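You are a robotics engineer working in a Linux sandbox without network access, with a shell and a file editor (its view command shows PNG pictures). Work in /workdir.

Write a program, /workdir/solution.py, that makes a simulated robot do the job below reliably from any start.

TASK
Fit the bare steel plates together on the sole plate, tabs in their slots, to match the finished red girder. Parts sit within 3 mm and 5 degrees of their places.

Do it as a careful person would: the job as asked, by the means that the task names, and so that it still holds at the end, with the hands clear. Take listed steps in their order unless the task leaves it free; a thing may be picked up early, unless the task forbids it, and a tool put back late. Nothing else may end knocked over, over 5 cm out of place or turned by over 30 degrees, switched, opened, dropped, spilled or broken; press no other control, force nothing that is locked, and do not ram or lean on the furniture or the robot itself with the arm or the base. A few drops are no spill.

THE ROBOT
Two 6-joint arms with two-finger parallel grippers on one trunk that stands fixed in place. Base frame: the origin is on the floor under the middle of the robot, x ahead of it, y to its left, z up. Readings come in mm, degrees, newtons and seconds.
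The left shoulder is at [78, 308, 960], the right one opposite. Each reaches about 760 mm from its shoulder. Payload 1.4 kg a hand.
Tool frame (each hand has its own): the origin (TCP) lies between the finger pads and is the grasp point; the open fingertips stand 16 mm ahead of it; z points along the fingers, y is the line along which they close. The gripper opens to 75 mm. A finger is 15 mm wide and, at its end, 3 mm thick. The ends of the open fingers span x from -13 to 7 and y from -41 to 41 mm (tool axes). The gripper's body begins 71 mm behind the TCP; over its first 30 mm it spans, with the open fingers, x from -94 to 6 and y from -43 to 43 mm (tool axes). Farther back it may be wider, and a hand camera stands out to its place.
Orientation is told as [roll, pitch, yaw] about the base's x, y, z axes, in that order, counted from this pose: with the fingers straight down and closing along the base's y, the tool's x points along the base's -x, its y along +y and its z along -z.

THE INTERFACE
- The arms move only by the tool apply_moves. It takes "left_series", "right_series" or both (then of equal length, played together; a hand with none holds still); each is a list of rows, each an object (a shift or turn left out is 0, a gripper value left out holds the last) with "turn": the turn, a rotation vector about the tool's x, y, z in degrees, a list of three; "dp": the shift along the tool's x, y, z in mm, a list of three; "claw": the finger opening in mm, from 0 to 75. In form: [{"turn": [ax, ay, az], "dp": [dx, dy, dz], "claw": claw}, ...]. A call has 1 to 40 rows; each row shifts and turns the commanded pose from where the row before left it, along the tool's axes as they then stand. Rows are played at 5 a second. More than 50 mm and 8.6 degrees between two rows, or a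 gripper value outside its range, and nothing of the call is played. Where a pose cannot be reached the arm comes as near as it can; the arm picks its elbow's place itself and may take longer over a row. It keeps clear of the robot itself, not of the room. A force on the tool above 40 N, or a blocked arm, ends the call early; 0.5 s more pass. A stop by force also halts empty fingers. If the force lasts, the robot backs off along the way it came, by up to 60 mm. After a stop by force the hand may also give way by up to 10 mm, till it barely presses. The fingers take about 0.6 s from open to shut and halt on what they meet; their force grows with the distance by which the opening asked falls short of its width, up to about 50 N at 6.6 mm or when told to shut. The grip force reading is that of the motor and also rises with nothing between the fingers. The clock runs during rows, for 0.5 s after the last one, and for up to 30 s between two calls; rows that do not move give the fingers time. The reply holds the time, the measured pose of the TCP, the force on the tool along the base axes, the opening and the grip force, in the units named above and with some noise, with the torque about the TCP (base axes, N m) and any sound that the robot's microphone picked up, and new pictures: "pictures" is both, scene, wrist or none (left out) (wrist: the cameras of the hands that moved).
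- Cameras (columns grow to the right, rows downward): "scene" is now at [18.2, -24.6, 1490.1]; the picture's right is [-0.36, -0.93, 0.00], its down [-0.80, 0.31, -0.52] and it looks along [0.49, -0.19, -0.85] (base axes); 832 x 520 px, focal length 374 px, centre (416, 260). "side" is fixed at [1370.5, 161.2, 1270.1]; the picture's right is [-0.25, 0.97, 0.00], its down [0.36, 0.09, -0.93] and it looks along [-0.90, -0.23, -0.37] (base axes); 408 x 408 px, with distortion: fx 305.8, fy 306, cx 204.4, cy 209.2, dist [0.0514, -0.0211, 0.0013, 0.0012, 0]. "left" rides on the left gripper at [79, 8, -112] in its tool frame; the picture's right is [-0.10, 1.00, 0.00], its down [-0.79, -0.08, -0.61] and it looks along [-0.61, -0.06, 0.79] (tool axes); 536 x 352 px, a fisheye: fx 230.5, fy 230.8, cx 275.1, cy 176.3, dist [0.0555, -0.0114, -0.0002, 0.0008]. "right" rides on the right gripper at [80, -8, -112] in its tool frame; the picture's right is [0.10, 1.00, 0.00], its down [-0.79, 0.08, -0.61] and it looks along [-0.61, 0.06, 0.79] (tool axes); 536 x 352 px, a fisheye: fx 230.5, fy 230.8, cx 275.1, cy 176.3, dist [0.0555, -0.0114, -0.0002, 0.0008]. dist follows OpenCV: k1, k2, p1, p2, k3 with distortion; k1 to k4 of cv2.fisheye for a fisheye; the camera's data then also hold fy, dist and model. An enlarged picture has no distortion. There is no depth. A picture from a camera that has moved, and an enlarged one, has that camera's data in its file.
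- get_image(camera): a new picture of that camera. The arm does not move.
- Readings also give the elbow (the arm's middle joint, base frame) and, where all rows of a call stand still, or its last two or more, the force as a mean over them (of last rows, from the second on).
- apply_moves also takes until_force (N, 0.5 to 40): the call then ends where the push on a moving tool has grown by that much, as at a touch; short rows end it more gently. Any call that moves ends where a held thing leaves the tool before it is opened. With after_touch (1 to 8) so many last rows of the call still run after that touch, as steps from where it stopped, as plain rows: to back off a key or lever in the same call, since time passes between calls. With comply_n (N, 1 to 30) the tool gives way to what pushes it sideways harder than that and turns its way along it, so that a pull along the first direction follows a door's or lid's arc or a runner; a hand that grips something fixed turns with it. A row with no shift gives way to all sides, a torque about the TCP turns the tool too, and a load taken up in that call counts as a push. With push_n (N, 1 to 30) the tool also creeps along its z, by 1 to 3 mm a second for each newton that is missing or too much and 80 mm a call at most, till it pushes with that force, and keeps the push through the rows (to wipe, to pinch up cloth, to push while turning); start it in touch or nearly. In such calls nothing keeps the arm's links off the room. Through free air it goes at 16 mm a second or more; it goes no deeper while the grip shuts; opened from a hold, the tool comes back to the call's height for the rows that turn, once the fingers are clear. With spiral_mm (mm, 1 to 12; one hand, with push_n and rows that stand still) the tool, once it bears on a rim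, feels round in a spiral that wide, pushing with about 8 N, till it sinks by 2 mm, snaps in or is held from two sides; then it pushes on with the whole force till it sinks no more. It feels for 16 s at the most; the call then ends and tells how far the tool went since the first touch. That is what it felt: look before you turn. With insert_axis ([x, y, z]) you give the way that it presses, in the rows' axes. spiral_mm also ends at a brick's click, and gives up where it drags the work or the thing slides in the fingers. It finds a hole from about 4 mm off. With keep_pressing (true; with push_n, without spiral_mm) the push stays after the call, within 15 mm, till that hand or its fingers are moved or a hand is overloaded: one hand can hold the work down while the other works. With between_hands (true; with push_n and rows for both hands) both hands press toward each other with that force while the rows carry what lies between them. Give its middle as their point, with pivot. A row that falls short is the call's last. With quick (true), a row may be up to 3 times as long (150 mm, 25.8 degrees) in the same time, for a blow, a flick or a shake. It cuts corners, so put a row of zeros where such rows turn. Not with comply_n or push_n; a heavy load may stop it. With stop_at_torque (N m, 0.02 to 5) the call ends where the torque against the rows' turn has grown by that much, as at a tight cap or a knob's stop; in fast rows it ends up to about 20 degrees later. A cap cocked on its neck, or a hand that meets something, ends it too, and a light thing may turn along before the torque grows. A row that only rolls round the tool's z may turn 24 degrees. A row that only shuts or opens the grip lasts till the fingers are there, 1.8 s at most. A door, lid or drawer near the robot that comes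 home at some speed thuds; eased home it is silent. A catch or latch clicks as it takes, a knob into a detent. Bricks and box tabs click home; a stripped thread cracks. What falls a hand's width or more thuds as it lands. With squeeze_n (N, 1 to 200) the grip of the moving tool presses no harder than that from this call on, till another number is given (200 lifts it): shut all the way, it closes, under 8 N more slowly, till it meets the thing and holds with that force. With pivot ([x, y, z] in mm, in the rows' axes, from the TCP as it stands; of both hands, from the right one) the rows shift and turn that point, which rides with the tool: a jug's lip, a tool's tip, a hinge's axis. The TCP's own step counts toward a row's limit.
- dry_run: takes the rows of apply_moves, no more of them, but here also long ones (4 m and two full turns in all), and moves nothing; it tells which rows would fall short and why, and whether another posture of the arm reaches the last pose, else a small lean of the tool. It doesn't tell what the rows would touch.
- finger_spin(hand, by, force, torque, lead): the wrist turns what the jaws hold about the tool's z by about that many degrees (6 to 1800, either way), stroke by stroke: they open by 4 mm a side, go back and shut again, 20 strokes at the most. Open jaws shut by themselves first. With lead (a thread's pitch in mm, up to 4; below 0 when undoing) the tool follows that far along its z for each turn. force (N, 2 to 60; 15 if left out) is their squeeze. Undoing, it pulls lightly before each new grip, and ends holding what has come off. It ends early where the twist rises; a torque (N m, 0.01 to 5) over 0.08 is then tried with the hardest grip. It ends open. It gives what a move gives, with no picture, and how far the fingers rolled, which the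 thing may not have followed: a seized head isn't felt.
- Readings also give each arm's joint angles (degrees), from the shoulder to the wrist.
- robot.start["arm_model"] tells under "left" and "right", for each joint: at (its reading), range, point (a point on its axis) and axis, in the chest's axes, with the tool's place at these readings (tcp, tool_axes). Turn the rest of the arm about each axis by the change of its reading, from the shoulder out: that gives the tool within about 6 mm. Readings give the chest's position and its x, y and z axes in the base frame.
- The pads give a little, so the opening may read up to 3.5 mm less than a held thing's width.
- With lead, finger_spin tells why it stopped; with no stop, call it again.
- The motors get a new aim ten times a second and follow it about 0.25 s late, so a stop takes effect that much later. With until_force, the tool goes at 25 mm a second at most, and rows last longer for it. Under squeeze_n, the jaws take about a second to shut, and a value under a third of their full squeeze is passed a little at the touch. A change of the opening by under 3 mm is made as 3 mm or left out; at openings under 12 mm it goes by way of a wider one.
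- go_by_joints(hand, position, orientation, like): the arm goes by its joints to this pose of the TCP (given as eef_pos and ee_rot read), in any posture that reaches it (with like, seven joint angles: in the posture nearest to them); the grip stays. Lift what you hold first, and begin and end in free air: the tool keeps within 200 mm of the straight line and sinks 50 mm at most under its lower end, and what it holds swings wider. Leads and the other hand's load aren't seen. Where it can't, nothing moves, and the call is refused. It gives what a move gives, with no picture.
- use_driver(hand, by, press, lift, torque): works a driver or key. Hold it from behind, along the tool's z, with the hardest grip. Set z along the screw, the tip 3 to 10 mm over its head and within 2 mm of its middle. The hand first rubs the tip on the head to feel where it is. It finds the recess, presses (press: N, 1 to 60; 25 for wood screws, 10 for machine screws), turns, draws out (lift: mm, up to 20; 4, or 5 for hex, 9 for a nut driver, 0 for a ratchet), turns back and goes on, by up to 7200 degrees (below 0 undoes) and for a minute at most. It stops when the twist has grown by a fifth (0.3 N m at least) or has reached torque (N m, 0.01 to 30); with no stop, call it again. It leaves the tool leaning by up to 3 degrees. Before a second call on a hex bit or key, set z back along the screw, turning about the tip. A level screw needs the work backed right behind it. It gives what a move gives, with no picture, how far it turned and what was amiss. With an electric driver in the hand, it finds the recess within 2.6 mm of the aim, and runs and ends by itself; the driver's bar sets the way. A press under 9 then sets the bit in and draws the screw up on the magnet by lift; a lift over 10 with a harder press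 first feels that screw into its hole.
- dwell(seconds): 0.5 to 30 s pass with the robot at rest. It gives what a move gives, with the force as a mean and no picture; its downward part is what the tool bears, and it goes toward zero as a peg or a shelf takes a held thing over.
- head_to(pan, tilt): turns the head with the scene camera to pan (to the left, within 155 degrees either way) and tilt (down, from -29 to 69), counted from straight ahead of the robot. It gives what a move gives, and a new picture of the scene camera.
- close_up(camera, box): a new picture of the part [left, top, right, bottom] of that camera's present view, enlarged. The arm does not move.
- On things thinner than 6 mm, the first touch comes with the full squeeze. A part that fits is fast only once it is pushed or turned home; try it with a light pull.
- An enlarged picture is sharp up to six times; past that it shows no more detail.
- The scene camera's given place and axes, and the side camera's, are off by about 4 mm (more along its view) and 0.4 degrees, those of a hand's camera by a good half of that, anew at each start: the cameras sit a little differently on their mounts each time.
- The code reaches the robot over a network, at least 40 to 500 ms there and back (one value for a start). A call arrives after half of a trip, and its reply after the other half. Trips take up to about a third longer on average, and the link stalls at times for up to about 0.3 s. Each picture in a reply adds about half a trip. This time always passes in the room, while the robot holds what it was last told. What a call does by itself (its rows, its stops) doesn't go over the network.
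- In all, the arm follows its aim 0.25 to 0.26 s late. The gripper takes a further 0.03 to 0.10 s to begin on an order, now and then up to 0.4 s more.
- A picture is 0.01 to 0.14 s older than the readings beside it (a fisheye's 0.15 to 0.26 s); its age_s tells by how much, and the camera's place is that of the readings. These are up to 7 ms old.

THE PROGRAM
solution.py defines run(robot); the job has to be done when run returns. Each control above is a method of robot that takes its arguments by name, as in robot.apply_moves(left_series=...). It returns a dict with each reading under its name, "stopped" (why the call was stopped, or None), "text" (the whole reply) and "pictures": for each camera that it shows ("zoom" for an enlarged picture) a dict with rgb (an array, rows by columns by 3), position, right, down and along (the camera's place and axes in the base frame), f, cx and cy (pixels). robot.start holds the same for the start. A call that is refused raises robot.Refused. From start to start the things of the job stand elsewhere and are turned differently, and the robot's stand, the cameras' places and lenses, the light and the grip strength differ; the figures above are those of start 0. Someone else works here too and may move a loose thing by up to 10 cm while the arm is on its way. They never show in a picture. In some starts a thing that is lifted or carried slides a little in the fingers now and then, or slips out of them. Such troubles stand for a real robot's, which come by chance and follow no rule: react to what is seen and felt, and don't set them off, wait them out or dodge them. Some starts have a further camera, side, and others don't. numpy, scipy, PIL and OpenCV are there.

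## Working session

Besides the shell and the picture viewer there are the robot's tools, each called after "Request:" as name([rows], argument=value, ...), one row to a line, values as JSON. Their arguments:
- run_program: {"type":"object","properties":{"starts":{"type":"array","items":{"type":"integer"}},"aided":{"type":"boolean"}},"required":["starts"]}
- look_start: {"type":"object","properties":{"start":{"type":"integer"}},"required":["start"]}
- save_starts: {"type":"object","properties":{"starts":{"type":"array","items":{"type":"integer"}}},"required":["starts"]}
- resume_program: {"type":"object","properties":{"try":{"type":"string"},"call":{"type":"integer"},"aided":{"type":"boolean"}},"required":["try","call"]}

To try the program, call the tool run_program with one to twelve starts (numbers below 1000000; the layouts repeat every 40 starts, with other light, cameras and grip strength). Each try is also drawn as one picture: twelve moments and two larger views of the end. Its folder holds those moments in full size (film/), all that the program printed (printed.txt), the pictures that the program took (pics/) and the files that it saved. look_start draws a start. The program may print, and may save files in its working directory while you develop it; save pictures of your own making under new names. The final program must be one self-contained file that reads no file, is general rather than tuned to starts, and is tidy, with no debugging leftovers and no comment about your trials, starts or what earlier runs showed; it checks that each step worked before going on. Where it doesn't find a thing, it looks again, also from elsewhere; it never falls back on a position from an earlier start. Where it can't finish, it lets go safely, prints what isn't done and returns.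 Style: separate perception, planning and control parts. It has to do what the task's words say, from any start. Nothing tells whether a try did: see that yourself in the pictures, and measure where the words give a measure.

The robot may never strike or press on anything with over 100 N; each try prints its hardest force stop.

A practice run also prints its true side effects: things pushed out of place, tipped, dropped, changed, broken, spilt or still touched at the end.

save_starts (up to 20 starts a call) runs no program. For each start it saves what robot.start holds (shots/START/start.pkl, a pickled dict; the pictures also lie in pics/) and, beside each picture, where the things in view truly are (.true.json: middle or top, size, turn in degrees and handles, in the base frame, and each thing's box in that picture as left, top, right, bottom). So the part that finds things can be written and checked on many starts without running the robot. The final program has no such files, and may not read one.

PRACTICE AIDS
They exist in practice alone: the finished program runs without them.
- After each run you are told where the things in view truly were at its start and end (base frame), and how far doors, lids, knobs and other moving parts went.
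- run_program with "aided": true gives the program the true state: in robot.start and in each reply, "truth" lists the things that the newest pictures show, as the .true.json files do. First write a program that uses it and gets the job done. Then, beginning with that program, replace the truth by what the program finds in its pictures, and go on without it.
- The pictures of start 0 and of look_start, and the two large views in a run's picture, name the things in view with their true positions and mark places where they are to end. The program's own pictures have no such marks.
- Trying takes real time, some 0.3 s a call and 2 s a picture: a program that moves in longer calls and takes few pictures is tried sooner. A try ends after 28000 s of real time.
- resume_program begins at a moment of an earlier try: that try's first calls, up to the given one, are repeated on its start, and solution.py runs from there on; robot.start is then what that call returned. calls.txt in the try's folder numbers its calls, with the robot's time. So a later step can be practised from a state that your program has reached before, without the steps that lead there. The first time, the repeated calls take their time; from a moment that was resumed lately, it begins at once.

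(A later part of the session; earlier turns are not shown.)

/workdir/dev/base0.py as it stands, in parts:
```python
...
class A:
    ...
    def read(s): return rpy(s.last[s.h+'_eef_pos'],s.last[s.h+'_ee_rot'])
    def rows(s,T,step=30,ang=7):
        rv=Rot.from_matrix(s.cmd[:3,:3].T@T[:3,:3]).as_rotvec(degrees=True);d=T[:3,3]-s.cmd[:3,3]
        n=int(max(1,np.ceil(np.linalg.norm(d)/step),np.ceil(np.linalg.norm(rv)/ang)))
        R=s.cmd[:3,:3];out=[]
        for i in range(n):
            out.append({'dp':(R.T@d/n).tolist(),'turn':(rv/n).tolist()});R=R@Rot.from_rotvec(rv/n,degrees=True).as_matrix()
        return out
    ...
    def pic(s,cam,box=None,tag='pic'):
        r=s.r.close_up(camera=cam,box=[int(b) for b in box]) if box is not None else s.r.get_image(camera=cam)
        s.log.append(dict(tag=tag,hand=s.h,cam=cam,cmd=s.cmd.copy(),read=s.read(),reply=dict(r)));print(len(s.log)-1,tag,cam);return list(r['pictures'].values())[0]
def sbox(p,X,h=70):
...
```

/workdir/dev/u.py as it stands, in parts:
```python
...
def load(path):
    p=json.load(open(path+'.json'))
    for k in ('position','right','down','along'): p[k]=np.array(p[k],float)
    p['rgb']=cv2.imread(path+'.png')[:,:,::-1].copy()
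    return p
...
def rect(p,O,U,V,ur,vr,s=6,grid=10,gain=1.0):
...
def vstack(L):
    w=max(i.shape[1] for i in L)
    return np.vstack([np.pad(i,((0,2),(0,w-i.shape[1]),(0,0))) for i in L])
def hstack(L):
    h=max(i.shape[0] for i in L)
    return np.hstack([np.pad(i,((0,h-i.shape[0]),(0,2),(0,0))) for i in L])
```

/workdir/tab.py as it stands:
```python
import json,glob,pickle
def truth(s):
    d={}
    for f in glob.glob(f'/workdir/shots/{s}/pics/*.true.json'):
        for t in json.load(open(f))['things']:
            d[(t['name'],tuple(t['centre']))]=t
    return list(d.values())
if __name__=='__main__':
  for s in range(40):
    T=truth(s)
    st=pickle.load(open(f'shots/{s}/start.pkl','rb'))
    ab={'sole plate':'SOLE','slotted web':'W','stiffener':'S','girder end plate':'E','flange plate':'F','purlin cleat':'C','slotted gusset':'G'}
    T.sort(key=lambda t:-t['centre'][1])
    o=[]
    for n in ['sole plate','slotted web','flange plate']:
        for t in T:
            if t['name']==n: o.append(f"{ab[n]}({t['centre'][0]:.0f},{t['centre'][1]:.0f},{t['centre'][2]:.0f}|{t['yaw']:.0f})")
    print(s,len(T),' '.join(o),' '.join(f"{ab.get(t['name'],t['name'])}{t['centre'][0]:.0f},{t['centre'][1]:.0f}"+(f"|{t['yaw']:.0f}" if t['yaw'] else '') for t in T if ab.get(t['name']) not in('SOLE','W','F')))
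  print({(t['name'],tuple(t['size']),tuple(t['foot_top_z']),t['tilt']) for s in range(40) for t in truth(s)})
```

```bash
cd /workdir/dev; cat > sh.py <<'E'
import sys,pickle,glob
from u import *
def getlog(n):
    d=sorted(glob.glob(f'/workdir/runs/{int(n):03d}_*'))[0]
    return pickle.load(open(d+'/log.pkl','rb'))
def pic(e): return list(e['reply']['pictures'].values())[0]
if __name__=='__main__':
    L=getlog(sys.argv[1]); rows=[]
    for r in sys.argv[2:]:
        ims=[]
        for i in r.split(','):
            im=pic(L[int(i)])['rgb'][:,:,::-1].copy()
            if im.shape[0]>420: im=cv2.resize(im,None,fx=.8,fy=.8,interpolation=cv2.INTER_AREA)
            cv2.putText(im,i,(3,14),0,.5,(0,255,255)); ims.append(im)
        rows.append(hstack(ims))
    cv2.imwrite('/workdir/v/a.png',vstack(rows))
E
python3 sh.py 5 11,12,15 13,17 103,104,106; python3 -c "
from sh import *
L=getlog(5)
for i in (11,12,104):
  print({k:(v.tolist() if hasattr(v,'tolist') else v) for k,v in pic(L[i]).items() if k!='rgb'}); print(L[i]['reply']['text'], list(L[i]['reply']))
print(list(L[7]['reply']))"
```

```text
{'position': [320.3, 8.6, 945.5], 'right': [-0.0988, 0.9951, 0.003], 'down': [0.7879, 0.0763, 0.6109], 'along': [0.6078, 0.0628, -0.7916], 'f': 230.5, 'cx': 275.1, 'cy': 176.3, 'fy': 230.8, 'dist': [0.0555, -0.0114, -0.0002, 0.0008], 'model': 'fisheye', 'age_s': 0.256}
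taken ['stopped', 'text', 'taken', 'truth', 'pictures']
{'position': [320.3, 8.5, 945.5], 'right': [-0.0989, 0.9951, 0.0029], 'down': [0.788, 0.0765, 0.6108], 'along': [0.6076, 0.0627, -0.7918], 'f': 301.2, 'cx': 268.1, 'cy': 420.5, 'age_s': 0.232}
1.31 times; it has an f, cx and cy of its own ['stopped', 'text', '1.31 times; it has an f, cx and cy of its own', 'truth', 'pictures']
{'position': [405.9, -107.6, 887.4], 'right': [-0.9955, -0.0812, -0.048], 'down': [-0.0754, 0.3807, 0.9216], 'along': [-0.0566, 0.9212, -0.3852], 'f': 125.0, 'cx': 267.8, 'cy': 267.8, 'age_s': 0.246}
0.54 times; it has an f, cx and cy of its own ['stopped', 'text', '0.54 times; it has an f, cx and cy of its own', 'truth', 'pictures']
['stopped', 'text', 'time_s', 'left_eef_pos', 'left_ee_rot', 'left_contact_force', 'left_moment', 'left_width', 'left_gripper_force', 'left_joint angles', 'left_elbow', 'right_eef_pos', 'right_ee_rot', 'right_contact_force', 'right_moment', 'right_width', 'right_gripper_force', 'right_joint angles', 'right_elbow', 'right hand out of reach, approached as far as the arm can', "right joints allow a turn about the tool's z of", 'chest position', 'chest axes', 'head pan, tilt', 'truth', 'pictures']
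```

View /workdir/v/a.png

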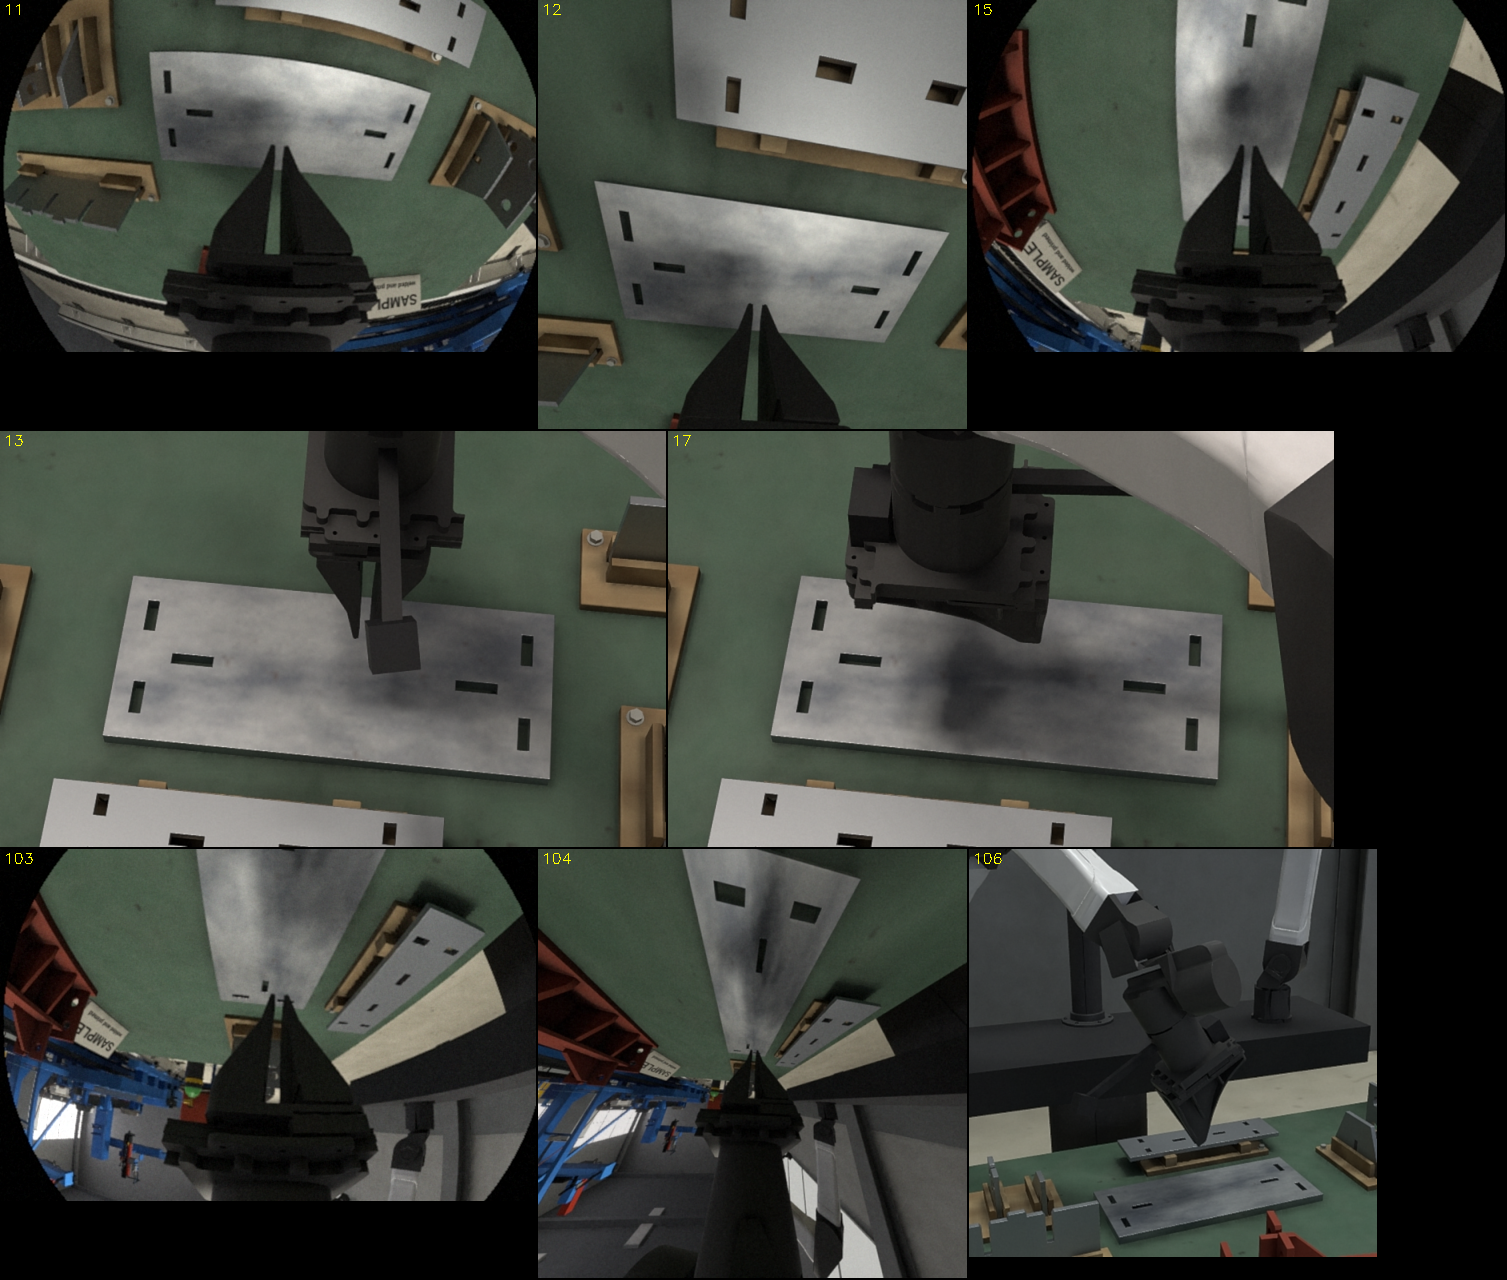

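```bash
cd /workdir/dev; cat > m2.py <<'E'
from u import *
R='/workdir/runs/004_start0/pics/'
# scene camera corrected by a shift along its view
def L(n):
    p=load(R+n+'_zoom'); 
    c=np.array([614.37,-205.65,750]); p['position']=np.array([615,-201,750])+(p['position']-c)*1.006
    return p
a=rect(L('006'),[500,-362,748],[-1,0,0],[0,0,1],(-50,50),(-5,80),s=5,gain=1.5)
b=rect(L('006'),[500,-412,748],[-1,0,0],[0,0,1],(-50,50),(-5,80),s=5,gain=1.5)
a2=rect(L('006'),[500,-512,748],[-1,0,0],[0,0,1],(-50,50),(-5,80),s=5,gain=1.5)
c=rect(L('003'),[550,247,748],[1,0,0],[0,0,1],(-60,60),(-5,100),s=5,gain=2)
d=rect(L('003'),[550,197,748],[1,0,0],[0,0,1],(-60,60),(-5,100),s=5,gain=2)
cv2.imwrite('../v/a.png',vstack([hstack([a,b,a2]),hstack([c,d])]))
def bp(p,uv,z):
    d=p['along']+p['right']*(uv[0]+.5-p['cx'])/p['f']+p['down']*(uv[1]+.5-p['cy'])/p['f']
    return (p['position']+d*(z-p['position'][2])/d[2]).round(1)
def show(n,z,pts,o): print(n,z,[tuple((bp(L(n),q,z)[:2]-o).round(1).tolist()) for q in pts])
show('006',748,[(143,276),(252,473),(680,338)],[500,-440])
show('006',748,[(268,424),(281,420),(300,414),(313,410),(377,389),(389,385),(407,379),(420,375)],[500,-440])
for z in (768,770,772,774): show('006',z,[(198,272),(211,267),(272,396),(286,391),(306,386),(319,381),(382,361),(395,357),(415,350),(429,346),(306,240),(318,236)],[500,-440])
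show('003',748,[(283,498)],[550,150])
show('003',748,[(351,433),(377,427),(318,446),(492,391),(514,385),(456,403)],[550,150])
for z in (770,772,774,778): show('003',z,[(315,210),(330,207),(338,407),(356,402),(293,421),(449,171),(464,167),(481,363),(498,359),(436,377)],[550,150])
show('002',748,[(141,357),(188,445),(685,300),(205,405),(307,377),(546,309),(643,282)],[650,-440])
for z in (770,772,774): show('002',z,[(207,376),(310,347),(203,367),(306,339),(552,279),(649,251),(547,271)],[650,-440])
show('005',748,[(234,438),(686,289),(303,406),(341,396),(581,314),(618,302)],[435,-130])
show('005',762,[(300,391),(339,380),(581,298),(619,286),(242,234),(280,223),(513,149),(550,138)],[435,-130])
E
python3 m2.py
```

```text
006 748 [(54.8, 100.2), (-54.8, 101.2), (-57.0, -97.4)]
006 748 [(-35.0, 84.4), (-35.1, 78.5), (-35.2, 69.8), (-35.2, 63.9), (-35.1, 34.3), (-35.0, 28.6), (-34.9, 20.2), (-35.0, 14.2)]
006 768 [(34.1, 86.4), (34.6, 80.1), (-35.1, 85.8), (-34.9, 79.4), (-35.5, 70.7), (-35.1, 64.7), (-35.2, 36.2), (-35.3, 30.3), (-35.0, 20.9), (-35.2, 14.6), (33.5, 36.4), (33.7, 30.7)]
006 770 [(32.7, 87.3), (33.2, 81.1), (-36.3, 86.7), (-36.1, 80.4), (-36.7, 71.7), (-36.3, 65.7), (-36.4, 37.2), (-36.5, 31.3), (-36.2, 22.0), (-36.4, 15.7), (32.1, 37.5), (32.3, 31.8)]
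006 772 [(31.2, 88.2), (31.7, 82.0), (-37.6, 87.6), (-37.3, 81.3), (-38.0, 72.7), (-37.6, 66.7), (-37.7, 38.3), (-37.7, 32.4), (-37.5, 23.1), (-37.7, 16.9), (30.7, 38.5), (30.8, 32.8)]
006 774 [(29.8, 89.1), (30.3, 83.0), (-38.8, 88.6), (-38.6, 82.2), (-39.2, 73.6), (-38.8, 67.6), (-38.9, 39.3), (-39.0, 33.5), (-38.7, 24.2), (-38.9, 18.0), (29.3, 39.6), (29.4, 33.9)]
003 748 [(-59.0, 125.8)]
003 748 [(-40.9, 99.9), (-41.8, 90.6), (-42.0, 111.8), (-41.9, 48.7), (-42.2, 40.7), (-42.2, 62.0)]
003 770 [(46.6, 94.7), (45.9, 89.2), (-43.0, 95.2), (-43.3, 88.9), (-43.0, 111.0), (46.3, 44.7), (46.1, 39.0), (-43.2, 44.5), (-43.8, 38.4), (-43.2, 60.6)]
003 772 [(45.0, 93.9), (44.3, 88.5), (-44.4, 94.5), (-44.6, 88.2), (-44.4, 110.2), (44.7, 44.1), (44.5, 38.5), (-44.6, 43.9), (-45.1, 37.9), (-44.6, 60.0)]
003 774 [(43.3, 93.2), (42.7, 87.8), (-45.7, 93.8), (-46.0, 87.5), (-45.7, 109.4), (43.1, 43.5), (42.9, 37.9), (-46.0, 43.3), (-46.5, 37.3), (-46.0, 59.3)]
003 778 [(40.1, 91.8), (39.5, 86.3), (-48.4, 92.3), (-48.7, 86.1), (-48.4, 107.9), (39.9, 42.3), (39.7, 36.7), (-48.7, 42.1), (-49.2, 36.2), (-48.7, 58.1)]
002 748 [(27.9, 124.4), (-28.5, 124.9), (-29.0, -124.0), (-9.4, 108.7), (-10.3, 59.1), (-11.1, -61.3), (-11.8, -111.5)]
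002 770 [(-12.5, 110.4), (-12.8, 61.1), (-6.9, 110.0), (-7.8, 60.8), (-13.8, -58.4), (-13.8, -108.0), (-8.5, -58.6)]
002 772 [(-14.2, 111.3), (-14.5, 62.1), (-8.6, 110.8), (-9.5, 61.7), (-15.5, -57.0), (-15.5, -106.5), (-10.2, -57.3)]
002 774 [(-15.9, 112.1), (-16.2, 63.1), (-10.4, 111.7), (-11.2, 62.7), (-17.2, -55.7), (-17.2, -105.0), (-11.9, -56.0)]
005 748 [(-37.2, 90.2), (-38.5, -89.1), (-33.8, 62.6), (-34.9, 48.1), (-34.4, -47.7), (-34.5, -62.7)]
005 762 [(-34.8, 62.6), (-35.6, 48.0), (-35.2, -47.2), (-35.5, -62.4), (37.0, 62.9), (36.5, 48.0), (36.3, -46.8), (35.9, -62.0)]
```

View /workdir/v/a.png

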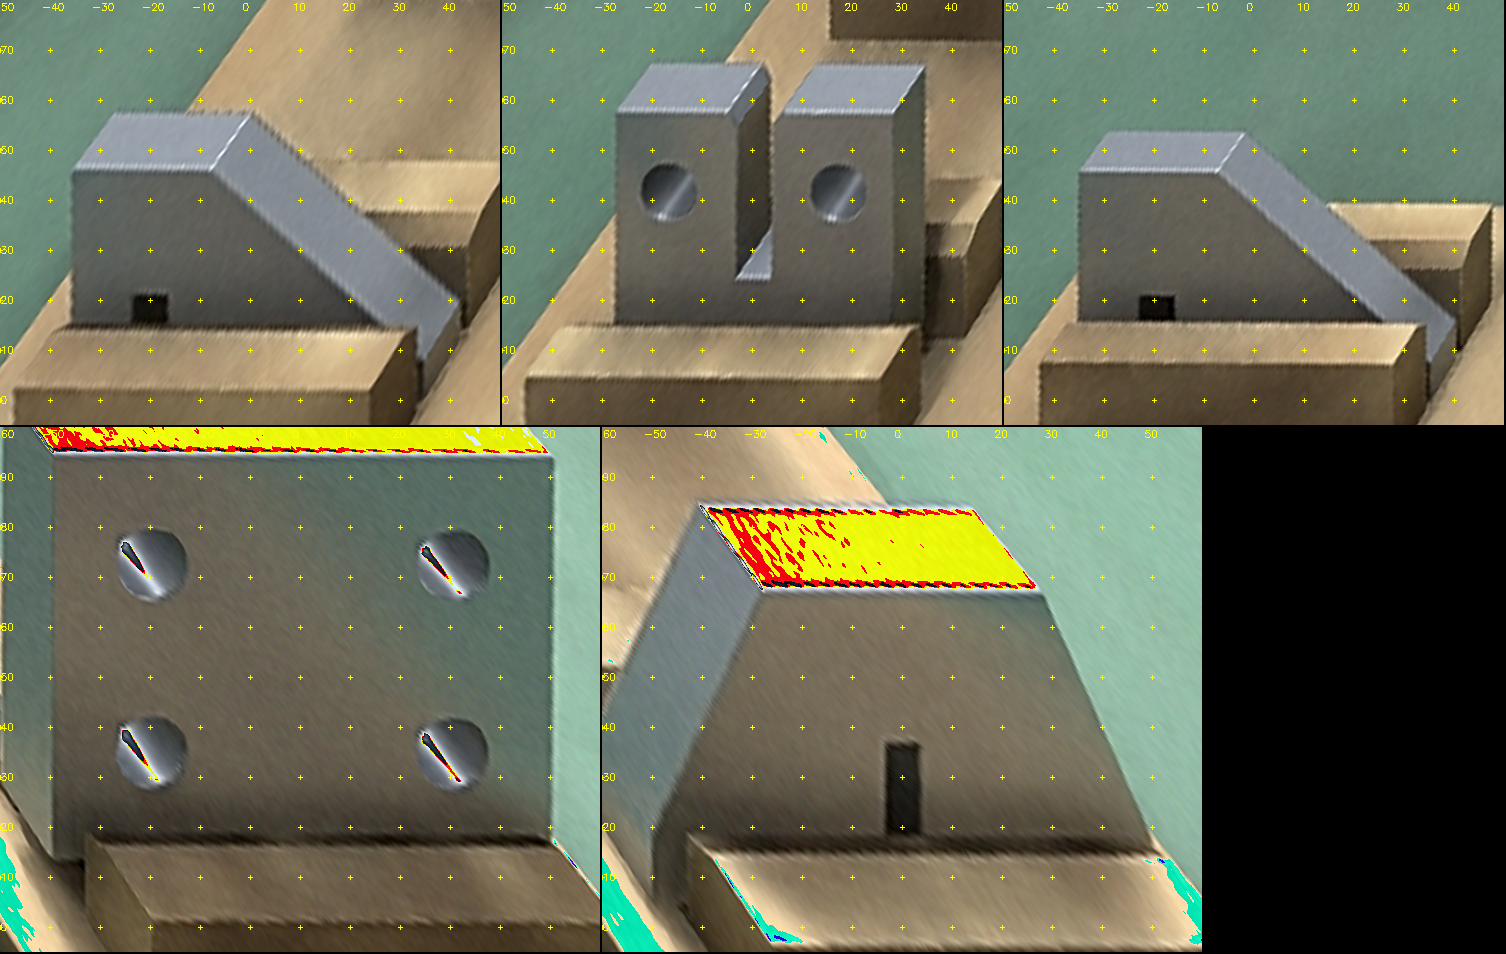

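```bash
mkdir -p /workdir/src; cd /workdir/src; cat > 00_head.py <<'E'
"""Builds a tab-and-slot girder from loose steel plates with two soft arms.

Perception fits the edges of plate models to the pictures of the head and hand
cameras, planning chooses arms, grasps and paths, and control servoes each
plate into its slots and checks the result.
"""
import itertools

import cv2
import numpy as np
from scipy import ndimage
from scipy.spatial.transform import Rotation

# ---------------------------------------------------------------------------
# Geometry (millimetres and degrees; poses are 4 x 4 matrices)
# ---------------------------------------------------------------------------

UP = np.array([0.0, 0.0, 1.0])
FINGERS_DOWN = np.diag([-1.0, 1.0, -1.0, 1.0])


def unit(vector):
    return vector / np.maximum(np.linalg.norm(vector, axis=-1, keepdims=True), 1e-12)


def pose(position=(0, 0, 0), turn=(0, 0, 0)):
    """The pose with this position and rotation vector."""
    matrix = np.eye(4)
    matrix[:3, :3] = cv2.Rodrigues(np.radians(np.asarray(turn, float)))[0]
    matrix[:3, 3] = position
    return matrix


def level_pose(x, y, z, yaw=0.0):
    return pose((x, y, z), (0, 0, yaw))


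def inverse(matrix):
    result = np.eye(4)
    result[:3, :3] = matrix[:3, :3].T
    result[:3, 3] = -matrix[:3, :3].T @ matrix[:3, 3]
    return result


def twist(matrix):
    """Position and rotation vector of a pose, as six numbers."""
    return np.r_[matrix[:3, 3], Rotation.from_matrix(matrix[:3, :3]).as_rotvec(degrees=True)]


def offset(origin, target):
    """Where target lies in the axes of origin, as a twist."""
    return twist(inverse(origin) @ target)


def apply(matrix, points):
    return np.asarray(points, float) @ matrix[:3, :3].T + matrix[:3, 3]


def yaw_of(matrix):
    return float(np.degrees(np.arctan2(matrix[1, 0], matrix[0, 0])))


def tilt_of(matrix):
    return float(np.degrees(np.arccos(np.clip(matrix[2, 2], -1, 1))))


def raised(matrix, height):
    return pose(UP * height) @ matrix


def between(start, end, share):
    """The pose that lies this share of the straight way from start to end."""
    result = start @ pose(turn=offset(start, end)[3:] * share)
    result[:3, 3] += (end[:3, 3] - start[:3, 3]) * share
    return result


def wrapped(angle, period=360.0):
    return (angle + period / 2) % period - period / 2


E
cat > 10_shapes.py <<'E'
# ---------------------------------------------------------------------------
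# Models of the plates and their racks
# ---------------------------------------------------------------------------

GAUGE = 6.0
SLOT = 7.0
CHAMFER = 2.0
UPRIGHT = pose(turn=(90, 0, 0))


class Prism:
    """A counter-clockwise outline with holes, extruded along its frame's z."""

    CELL = 0.5
    RIM = 30.0

    def __init__(self, outline, holes, thickness, frame):
        self.loops = [np.array(outline, float)] + [np.array(hole, float)[::-1] for hole in holes]
        self.frame, self.half = frame, thickness / 2
        self.low = np.r_[self.loops[0].min(0), -self.half]
        self.high = np.r_[self.loops[0].max(0), self.half]
        self.is_box = len(outline) == 4 and not holes
        self.corner = self.low[:2] - self.RIM
        size = np.ceil((self.high[:2] + self.RIM - self.corner) / self.CELL).astype(int)
        across, along = np.meshgrid(*[self.corner[i] + (np.arange(size[i]) + 0.5) * self.CELL for i in (0, 1)],
                                    indexing="ij")
        solid = np.zeros(size, bool)
        for loop in self.loops:
            for a, b in zip(loop, np.roll(loop, -1, 0)):
                if a[1] != b[1]:
                    crossing = a[0] + (along - a[1]) * (b[0] - a[0]) / (b[1] - a[1])
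                    solid ^= ((a[1] > along) != (b[1] > along)) & (across < crossing)
        self.field = self.CELL * np.where(solid, 0.5 - ndimage.distance_transform_edt(solid),
                                          ndimage.distance_transform_edt(~solid) - 0.5)

    def outline_distance(self, points):
        cells = ((points[..., :2] - self.corner) / self.CELL).astype(int)
        cells = np.clip(cells, 0, np.array(self.field.shape) - 1)
        return self.field[cells[..., 0], cells[..., 1]]

    def distance(self, points):
        """Signed distance of points in the prism's frame; exact up to RIM."""
        flat, deep = self.outline_distance(points), np.abs(points[..., 2]) - self.half
        return np.hypot(np.maximum(flat, 0), np.maximum(deep, 0)) + np.minimum(np.maximum(flat, deep), 0)

    def hides(self, eye, points, skin=0.2):
        """Which of the points the prism hides from the eye, all in its frame."""
        rays = eye - points
        rays[np.abs(rays) < 1e-9] = 1e-9
        first, second = (self.low + skin - points) / rays, (self.high - skin - points) / rays
        enter = np.maximum(np.minimum(first, second).max(1), 0)
        leave = np.minimum(np.maximum(first, second).min(1), 1)
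        hidden = enter < leave
        if not self.is_box and hidden.any():
            shares = np.linspace(enter[hidden], leave[hidden], 14).T
            probes = points[hidden, None] + shares[..., None] * rays[hidden, None]
            hidden[hidden] = (self.outline_distance(probes) < -0.3).any(1)
        return hidden

    def edges(self):
        """Yields each sharp edge: its ends, and the normal and span of both its faces."""
        depth = UP * self.half
        for loop in self.loops:
            corners = np.c_[loop, np.zeros(len(loop))]
            sides = np.roll(corners, -1, 0) - corners
            normals = unit(np.cross(sides, UP))
            for i, (corner, side, normal) in enumerate(zip(corners, sides, normals)):
                for sign in (1, -1):
                    yield (corner + sign * depth, corner + side + sign * depth,
                           sign * UP, -8 * normal, normal, -2 * sign * depth)
                if normal @ normals[i - 1] < 0.8:
                    yield corner - depth, corner + depth, normal, side, normals[i - 1], -sides[i - 1]


class Shape:
    """A rigid set of prisms, with points a millimetre apart along their edges."""

    def __init__(self, name, *prisms):
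        self.name, self.prisms = name, prisms
        points, vectors, order = [], [], []
        for prism in prisms:
            for start, end, *faces in prism.edges():
                count = max(1, int(np.linalg.norm(end - start) - 1))
                steps = np.arange(count) - (count - 1) / 2
                points.append(apply(prism.frame, (start + end) / 2 + steps[:, None] * unit(end - start)))
                vectors.append(np.tile(np.array([unit(end - start), *faces]) @ prism.frame[:3, :3].T, (count, 1, 1)))
                order.append(np.arange(count) - count // 2)
        self.points, self.order = np.concatenate(points), np.concatenate(order)
        vectors = np.concatenate(vectors)
        self.tangents, self.normals, self.spans = vectors[:, 0], vectors[:, 1::2], vectors[:, 2::2]
        self.low, self.high = self.points.min(0), self.points.max(0)
        self.middle = (self.low + self.high) / 2
        self.outline = self.points[self.order % 8 == 0]

    def distance(self, points):
        return np.min([prism.distance(apply(inverse(prism.frame), points)) for prism in self.prisms], axis=0)


def rectangle(x, y, length, width):
    return [(x + i * length / 2, y + j * width / 2) for i, j in ((-1, -1), (1, -1), (1, 1), (-1, 1))]


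def circle(x, y, diameter):
    angles = np.radians(np.arange(0, 360, 22.5))
    return list(zip(x + diameter / 2 * np.cos(angles), y + diameter / 2 * np.sin(angles)))


def tab(x, width, root, tip):
    """Corners of a chamfered tab, in counter-clockwise order."""
    way = np.sign(root - tip)
    flank = [(width / 2, root), (width / 2, tip + way * CHAMFER), (width / 2 - CHAMFER, tip)]
    return [(x - way * a, b) for a, b in flank] + [(x + way * a, b) for a, b in flank[::-1]]


def notch(x, mouth, end):
    """Corners of an open slot with a chamfered mouth, in counter-clockwise order."""
    way = np.sign(end - mouth)
    flank = [(SLOT / 2 + CHAMFER, mouth), (SLOT / 2, mouth + way * CHAMFER), (SLOT / 2, end)]
    return [(x - way * a, b) for a, b in flank] + [(x + way * a, b) for a, b in flank[::-1]]


def block(x, y, z, length, width, height, holes=()):
    return Prism(rectangle(0, 0, length, width), holes, height, pose((x, y, z + height / 2)))


def upright_plate(name, outline, holes=()):
    return Shape(name, Prism(outline, holes, GAUGE, UPRIGHT))


def rack(name, length, width, rail_places, rail_length, rail_height, gap=7.2):
    rails = [block(x, y + side * gap, 8, rail_length, 6, rail_height) for x, y in rail_places for side in (-1, 1)]
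    return Shape(name, block(0, 0, 0, length, width, 8), *rails)


SOLE = Shape("sole plate", block(0, 0, 0, 260, 110, 10,
                                 [rectangle(x, 0, 25, SLOT) for x in (-85, 85)]
                                 + [rectangle(x, y, SLOT, 21) for x in (-114, 114) for y in (-28, 28)]))
FLANGE = Shape("flange plate", block(0, 0, 0, 219, 58, GAUGE,
                                     [rectangle(x, 0, 19, SLOT) for x in (-30, 30)]
                                     + [rectangle(x, y, SLOT, 13) for x in (-80, 80) for y in (-16, 16)]))
WEB = upright_plate("web", [(-110, 9), *tab(-85, 24, 9, 0), *tab(85, 24, 9, 0), (110, 9), (110, 73),
                            *notch(60, 73, 40), *tab(30, 18, 73, 78), *notch(0, 73, 40),
                            *tab(-30, 18, 73, 78), *notch(-60, 73, 40), (-110, 73)])
STIFFENER = upright_plate("stiffener", [(-50, 0), *notch(0, 0, 33), (50, 0), (50, 16), (28, 63), (-28, 63), (-50, 16)])
END_PLATE = upright_plate("end plate", [(-50, 9), *tab(-28, 20, 9, 0), *tab(28, 20, 9, 0), (50, 9), (50, 91), (-50, 91)],
                          [circle(x, z, 14) for x in (-30, 30) for z in (32, 69)])
CLEAT = upright_plate("cleat", [(-28, 5), *tab(-16, 12, 5, 0), *tab(16, 12, 5, 0), (28, 5), (28, 57),
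                                *notch(0, 57, 24.5), (-28, 57)], [circle(x, 41, 11) for x in (-17, 17)])
GUSSET = upright_plate("gusset", [(-35, 0), *notch(20, 0, 21), (36, 0), (36, 46), (7, 46), (-35, 7)])

PLATE_RACK = rack("plate rack", 120, 250, [(0, y) for y in range(-100, 101, 50)], 88, 24)
CLEAT_RACK = rack("cleat rack", 110, 200, [(0, y) for y in range(-75, 76, 50)], 70, 20)
WEB_RACK = rack("web rack", 250, 56, [(-85, 0), (85, 0)], 50, 22)
BEARER = Shape("bearer", block(0, 0, 0, 180, 76, 8), *[block(x, 0, 8, 15, 72, 14) for x in (-55, 55)])


class Node:
    """A frame that hangs on a parent frame, with or without a shape."""

    def __init__(self, shape=None, local=None, parent=None):
        self.shape, self.parent = shape, parent
        self.local = np.eye(4) if local is None else local

    @property
    def world(self):
        return self.local if self.parent is None else self.parent.world @ self.local

    def hang_on(self, parent):
        self.local = self.world if parent is None else inverse(parent.world) @ self.world
        self.parent = parent

    def rides_on(self, other):
        return self is other or (self.parent is not None and self.parent.rides_on(other))


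E
cat > 20_vision.py <<'E'
# ---------------------------------------------------------------------------
# Perception: fitting model edges to pictures
# ---------------------------------------------------------------------------

DIRECTIONS = 12


def edge_maps(image, spread):
    """For each of DIRECTIONS edge normals, how clear an edge lies near each pixel (0 to 1)."""
    dx, dy = cv2.Scharr(image, -1, 1, 0, scale=1 / 32), cv2.Scharr(image, -1, 0, 1, scale=1 / 32)
    xx, xy, yy = (dx * dx).mean(2), (dx * dy).mean(2), (dy * dy).mean(2)
    strength = np.sqrt(xx + yy)
    ridge = np.maximum(strength - 0.8 * cv2.blur(strength, (7, 7)), 0)
    clarity = ridge ** 2 / (ridge ** 2 + 3.0)
    norm = np.hypot(xx - yy, 2 * xy) + 1e-6
    cos2, sin2 = (xx - yy) / norm, 2 * xy / norm
    disc = cv2.getStructuringElement(cv2.MORPH_ELLIPSE, (2 * spread + 1, 2 * spread + 1))
    maps = []
    for angle in np.arange(DIRECTIONS) * 2 * np.pi / DIRECTIONS:
        agreement = np.clip((cos2 * float(np.cos(angle)) + sin2 * float(np.sin(angle)) - 0.75) / 0.2, 0, 1)
        maps.append(cv2.blur(cv2.dilate(clarity * agreement, disc), (3, 3)))
    return np.array(maps)


def direction_bins(normals):
    return np.round(np.arctan2(normals[:, 1], normals[:, 0]) * DIRECTIONS / np.pi).astype(int) % DIRECTIONS


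def camera_pose(picture):
    axes = np.array([picture["right"], picture["down"], picture["along"]], float).T
    return pose(picture["position"], Rotation.from_matrix(axes).as_rotvec(degrees=True))


class View:
    """A picture together with the frame of the camera that took it."""

    def __init__(self, picture, camera):
        self.camera = camera
        self.image = cv2.GaussianBlur(np.asarray(picture["rgb"], np.float32), (0, 0), 0.7)
        self.size = np.array(self.image.shape[1::-1])
        self.focal = np.array([picture["f"], picture.get("fy", picture["f"])], float)
        self.centre = np.array([picture["cx"], picture["cy"]]) - 0.5
        self.fisheye = np.array(picture["dist"]) if picture.get("model") == "fisheye" else None
        self.usable = np.zeros(self.image.shape[:2], np.uint8)
        self.usable[3:-3, 3:-3] = 1
        if self.fisheye is not None:
            rows, columns = np.indices(self.usable.shape)
            self.usable[np.hypot(columns - self.centre[0], rows - self.centre[1]) > 0.47 * self.size[0]] = 0

    def pixels(self, points):
        """Projects points that are given in the camera's frame."""
        if self.fisheye is None:
            return points[..., :2] / np.maximum(points[..., 2:], 1e-3) * self.focal + self.centre
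        radius = np.maximum(np.hypot(points[..., 0], points[..., 1]), 1e-9)
        angle = np.arctan2(radius, points[..., 2])
        bent = angle * np.polyval([*self.fisheye[::-1], 1], np.minimum(angle, 1.6) ** 2)
        return points[..., :2] * (bent / radius)[..., None] * self.focal + self.centre

    def project(self, points):
        return self.pixels(apply(inverse(self.camera.world), points))

    def shows(self, pixels):
        cells = np.clip(np.round(pixels), 0, self.size - 1).astype(int)
        return self.usable[cells[..., 1], cells[..., 0]] > 0

    def mask_out(self, points):
        """Leaves out the part of the picture that the hull of these points covers."""
        pixels = np.clip(self.project(points), -1e4, 1e4).astype(np.int32)
        cv2.fillConvexPoly(self.usable, cv2.convexHull(pixels), 0)

    def colours(self, pixels):
        pixels = pixels.astype(np.float32)
        return cv2.remap(self.image, pixels[..., 0], pixels[..., 1], cv2.INTER_CUBIC, borderMode=cv2.BORDER_REPLICATE)


class Contour:
    """The edge points of one body that a view should show, and the picture's edges near them."""

    def __init__(self, view, body, blockers, spacing=4.0):
        self.view, self.body = view, body
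        shape = body.shape
        relative = inverse(view.camera.world) @ body.world
        facing = np.einsum("nfk,nk->nf", shape.normals, inverse(relative)[:3, 3] - shape.points) > 0
        index = np.flatnonzero(facing.any(1))
        pixels = view.pixels(apply(relative, shape.points[index]))
        along = view.pixels(apply(relative, shape.points[index] + shape.tangents[index])) - pixels
        stride = 2 ** np.clip(np.round(np.log2(spacing / (np.linalg.norm(along, axis=1) + 1e-6))), 0, 8)
        keep = view.shows(pixels) & (shape.order[index] % stride == 0) & (stride <= 8 * spacing)
        index, pixels, along = index[keep], pixels[keep], unit(along[keep])
        normals = np.c_[-along[:, 1], along[:, 0]]
        beyond = view.pixels(apply(relative, shape.points[index, None] + shape.spans[index])) - pixels[:, None]
        sliver = (facing[index] & (np.abs(np.einsum("nfk,nk->nf", beyond, normals)) < 2.0)).any(1)
        keep = ~(sliver & facing[index].all(1))
        points = apply(body.world, shape.points[index])
        for blocker in blockers:
            for prism in blocker.shape.prisms:
                into = inverse(blocker.world @ prism.frame)
                keep[keep] = ~prism.hides(apply(into, view.camera.world[:3, 3]), apply(into, points[keep]))
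        self.points, self.normals = shape.points[index[keep]], normals[keep]
        self.trust = np.where(sliver[keep], 0.4, 1.0)
        self.levels = self.merits = None

    def pixels(self):
        return self.view.project(apply(self.body.world, self.points))

    def find_edges(self, reach):
        """Notes the clearest edges of the picture within reach pixels across each point."""
        steps = np.arange(-reach - 1.5, reach + 1.75, 0.5)
        pixels = self.pixels()
        line = pixels[:, None] + steps[:, None] * self.normals[:, None]
        aside = self.normals[:, None, ::-1] * (1.3, -1.3)
        profile = sum(self.view.colours(line + side * aside) for side in (-1, 0, 1)) / 3
        slope = np.sqrt(((profile[:, 3:] - profile[:, :-3]) ** 2).mean(2)) / 1.5
        before, here, after = slope[:, :-2], slope[:, 1:-1], slope[:, 2:]
        peaks = np.where((here > before) & (here >= after) & (here > 1.8), here, 0)
        shift = (steps[1:-4] + 0.75) + 0.25 * (after - before) / np.maximum(2 * here - before - after, 1e-3)
        best = np.argsort(-peaks, axis=1)[:, :4]
        strength = np.take_along_axis(peaks, best, 1)
        self.levels = (pixels * self.normals).sum(1)[:, None] + np.take_along_axis(shift * (peaks > 0), best, 1)
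        self.merits = strength ** 2 / (strength ** 2 + 12.0)

    def match(self, tolerance):
        """Each point's distance to its likeliest edge in pixels, and how well the two agree (0 to 1)."""
        gaps = self.levels - (self.pixels() * self.normals).sum(1)[:, None]
        agreement = self.merits / (1 + (gaps / tolerance) ** 2) ** 2
        best = agreement.argmax(1)[:, None]
        return np.take_along_axis(gaps, best, 1)[:, 0], np.take_along_axis(agreement, best, 1)[:, 0]

    def jacobian(self, nodes):
        """How each point moves across its edge as each of the nodes shifts and turns."""
        points = apply(self.body.world, self.points)
        nudged = self.view.project(points[:, None] + 0.01 * np.eye(3)) - self.view.project(points)[:, None]
        slope = np.einsum("nak,nk->na", nudged, self.normals) / 0.01
        columns = []
        for node in nodes:
            sign = int(self.body.rides_on(node)) - int(self.view.camera.rides_on(node))
            local = sign * slope @ node.world[:3, :3]
            columns += [local, np.radians(np.cross(apply(inverse(node.world), points), local))]
        return np.hstack(columns)


def contours_of(views, bodies, blockers, spacing=4.0):
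    found = [Contour(view, body, blockers, spacing) for view in views for body in bodies]
    return [contour for contour in found if len(contour.points)]


class Fit:
    """Moves frames until the bodies' edges lie on those of the pictures.

    doubts maps each frame that may move to the standard deviations of its six
    coordinates; they count from expected, or else from where the frame is now.
    """

    def __init__(self, views, bodies, blockers, doubts, reaches=(8, 4, 2), expected=None):
        self.nodes = list(doubts)
        self.expected = [(expected or {}).get(node, node.local) for node in self.nodes]
        self.stiffness = np.array([doubts[node] for node in self.nodes], float).ravel() ** -2
        self.information = np.diag(self.stiffness)
        for stage, reach in enumerate(reaches):
            if stage in (0, len(reaches) - 1):
                self.contours = contours_of(views, bodies, blockers)
            for contour in self.contours:
                contour.find_edges(reach + 1)
            if self.nodes and self.contours:
                jacobian = np.vstack([contour.jacobian(self.nodes) for contour in self.contours])
                for share in (0.9, 0.8, 0.7, 0.6, 0.5):
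                    self.improve(jacobian, reach * share)

    def improve(self, jacobian, tolerance):
        gaps, weights = np.hstack([contour.match(tolerance) for contour in self.contours])
        weights = weights * np.hstack([contour.trust for contour in self.contours]) / tolerance ** 2
        strain = np.hstack([offset(node.local, start) for node, start in zip(self.nodes, self.expected)])
        self.information = jacobian.T @ (jacobian * weights[:, None]) + np.diag(self.stiffness)
        step = np.linalg.solve(self.information, jacobian.T @ (weights * gaps) + self.stiffness * strain)
        for node, move in zip(self.nodes, step.reshape(-1, 6)):
            node.local = node.local @ pose(move[:3], move[3:])

    def support(self, *bodies):
        """The share of the bodies' edge points (of all, if none is named) that lie on an edge."""
        chosen = [contour for contour in self.contours if not bodies or contour.body in bodies]
        hits = sum(float((contour.match(1.6)[1] * contour.trust).sum()) for contour in chosen)
        return hits / (sum(float(contour.trust.sum()) for contour in chosen) + 3.0)

    def count(self, body):
        return sum(len(contour.points) for contour in self.contours if contour.body is body)

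    def doubt(self, node):
        first = 6 * self.nodes.index(node)
        return np.sqrt(np.diag(np.linalg.inv(self.information))[first:first + 6])


E
cd ../dev; cat > lib.py <<'E'
import glob,pickle,json,time,sys
for _f in sorted(glob.glob('/workdir/src/[0-8]*.py')): exec(compile(open(_f).read(),_f,'exec'))
from u import load,hstack,vstack
np.set_printoptions(precision=2,suppress=True,linewidth=200)
def rundir(n): return sorted(glob.glob(f'/workdir/runs/{int(n):03d}_*'))[0]
def getlog(n): return pickle.load(open(rundir(n)+'/log.pkl','rb'))
def pic(e): return list(e['reply']['pictures'].values())[0]
def draw(view,contours,s=2,gamma=0.75):
    im=cv2.resize((255*(np.clip(view.image[:,:,::-1],0,255)/255)**gamma*(0.7+0.3*view.usable[...,None])).astype(np.uint8),None,fx=s,fy=s,interpolation=cv2.INTER_CUBIC)
    for c in contours:
        if c.view is not view: continue
        w=c.match(1.6)[1] if c.levels is not None else np.ones(len(c.points))
        for p,a in zip(c.pixels(),w):
            x,y=np.round((p+.5)*s-.5).astype(int)
            if 0<=y<im.shape[0] and 0<=x<im.shape[1]: im[y:y+1+(s>1),x:x+1+(s>1)]=(0,255,0) if a>.4 else (0,0,255)
    return im
def save(im,n='a'): cv2.imwrite(f'/workdir/v/{n}.png',im)
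def truth_nodes(T):
    S={'sole plate':SOLE,'slotted web':WEB,'stiffener':STIFFENER,'girder end plate':END_PLATE,'flange plate':FLANGE,'purlin cleat':CLEAT,'slotted gusset':GUSSET}
    N=[]
    for t in T:
        if t['name'] in S:
            x,y,_=t['centre']
            if t['name']=='slotted gusset': x=round(x/50)*50
            N.append(Node(S[t['name']],level_pose(x,y,t['foot_top_z'][0],t['yaw'])))
    w=[n for n in N if n.shape is WEB][0].local[:2,3]
    N+=[Node(WEB_RACK,level_pose(*w,740,-90)),Node(CLEAT_RACK,level_pose(*(w+(-150,0)),740)),Node(PLATE_RACK,level_pose(*(w+(-100,590)),740)),Node(BEARER,level_pose(*(w+(-215,310)),740,-90))]
    return N
E
cat > f1.py <<'E'
from lib import *
from tab import truth
sys.path.append('..')
E
cp ../tab.py .; rm ../tab.py; cat >> f1.py <<'E'
N=truth_nodes(truth(0))
R='/workdir/runs/004_start0/pics/'
P=[load(R+f'00{i}_zoom') for i in range(1,7)]
cam=Node(None,camera_pose(P[0])); c0=cam.local.copy()
cam.local=pose((-3,5.7,4.4))@cam.local
V=[View(p,cam) for p in P]
t=time.time()
F=Fit(V,N,N,{cam:[8,8,8,1,1,1]},(12,8,4,2)); print(time.time()-t,offset(c0,cam.local))
d={cam:[8,8,8,1,1,1]}; d.update({n:[1,1,.2,1,.1,.5] for n in N[:-4]})
E={n:n.local.copy() for n in N}
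F=Fit(V,N,N,d,(6,4,2)); print(offset(c0,cam.local))
for n in N: print(n.shape.name,offset(E[n],n.local),round(F.support(n),2))
save(vstack([hstack([draw(V[i],F.contours,1) for i in r]) for r in ((1,2),(3,4),(5,0))]))
E
python3 f1.py
```

```text
1.114104986190796 [-4.52  2.63 -5.49  0.03  0.04 -0.15]
[-3.11 -2.18 -8.72 -0.26 -0.04 -0.15]
sole plate [-0.31 -0.16  0.11 -0.26  0.03  0.34] 0.77
web [ 0.58  0.69 -0.08  0.23  0.08 -0.12] 0.78
stiffener [2.16 2.   0.11 0.12 0.11 0.15] 0.74
stiffener [2.14 1.66 0.1  0.15 0.09 0.12] 0.74
stiffener [2.   1.12 0.08 0.32 0.01 0.09] 0.71
end plate [ 2.32  2.33  0.13  0.19  0.12 -0.02] 0.69
end plate [ 2.14  1.48  0.08  0.42 -0.01 -0.  ] 0.68
flange plate [-0.1   0.58  0.45 -0.41 -0.16 -0.25] 0.88
cleat [ 0.4  -0.82  0.    0.2   0.05 -0.23] 0.78
cleat [ 0.21 -0.67 -0.03  0.47  0.09 -0.16] 0.76
gusset [ 0.31 -0.73 -0.   -0.12  0.01 -0.04] 0.83
gusset [-0.07 -0.93 -0.   -0.51  0.02 -0.2 ] 0.8
web rack [0. 0. 0. 0. 0. 0.] 0.57
cleat rack [0. 0. 0. 0. 0. 0.] 0.62
plate rack [0. 0. 0. 0. 0. 0.] 0.42
bearer [0. 0. 0. 0. 0. 0.] 0.48
```

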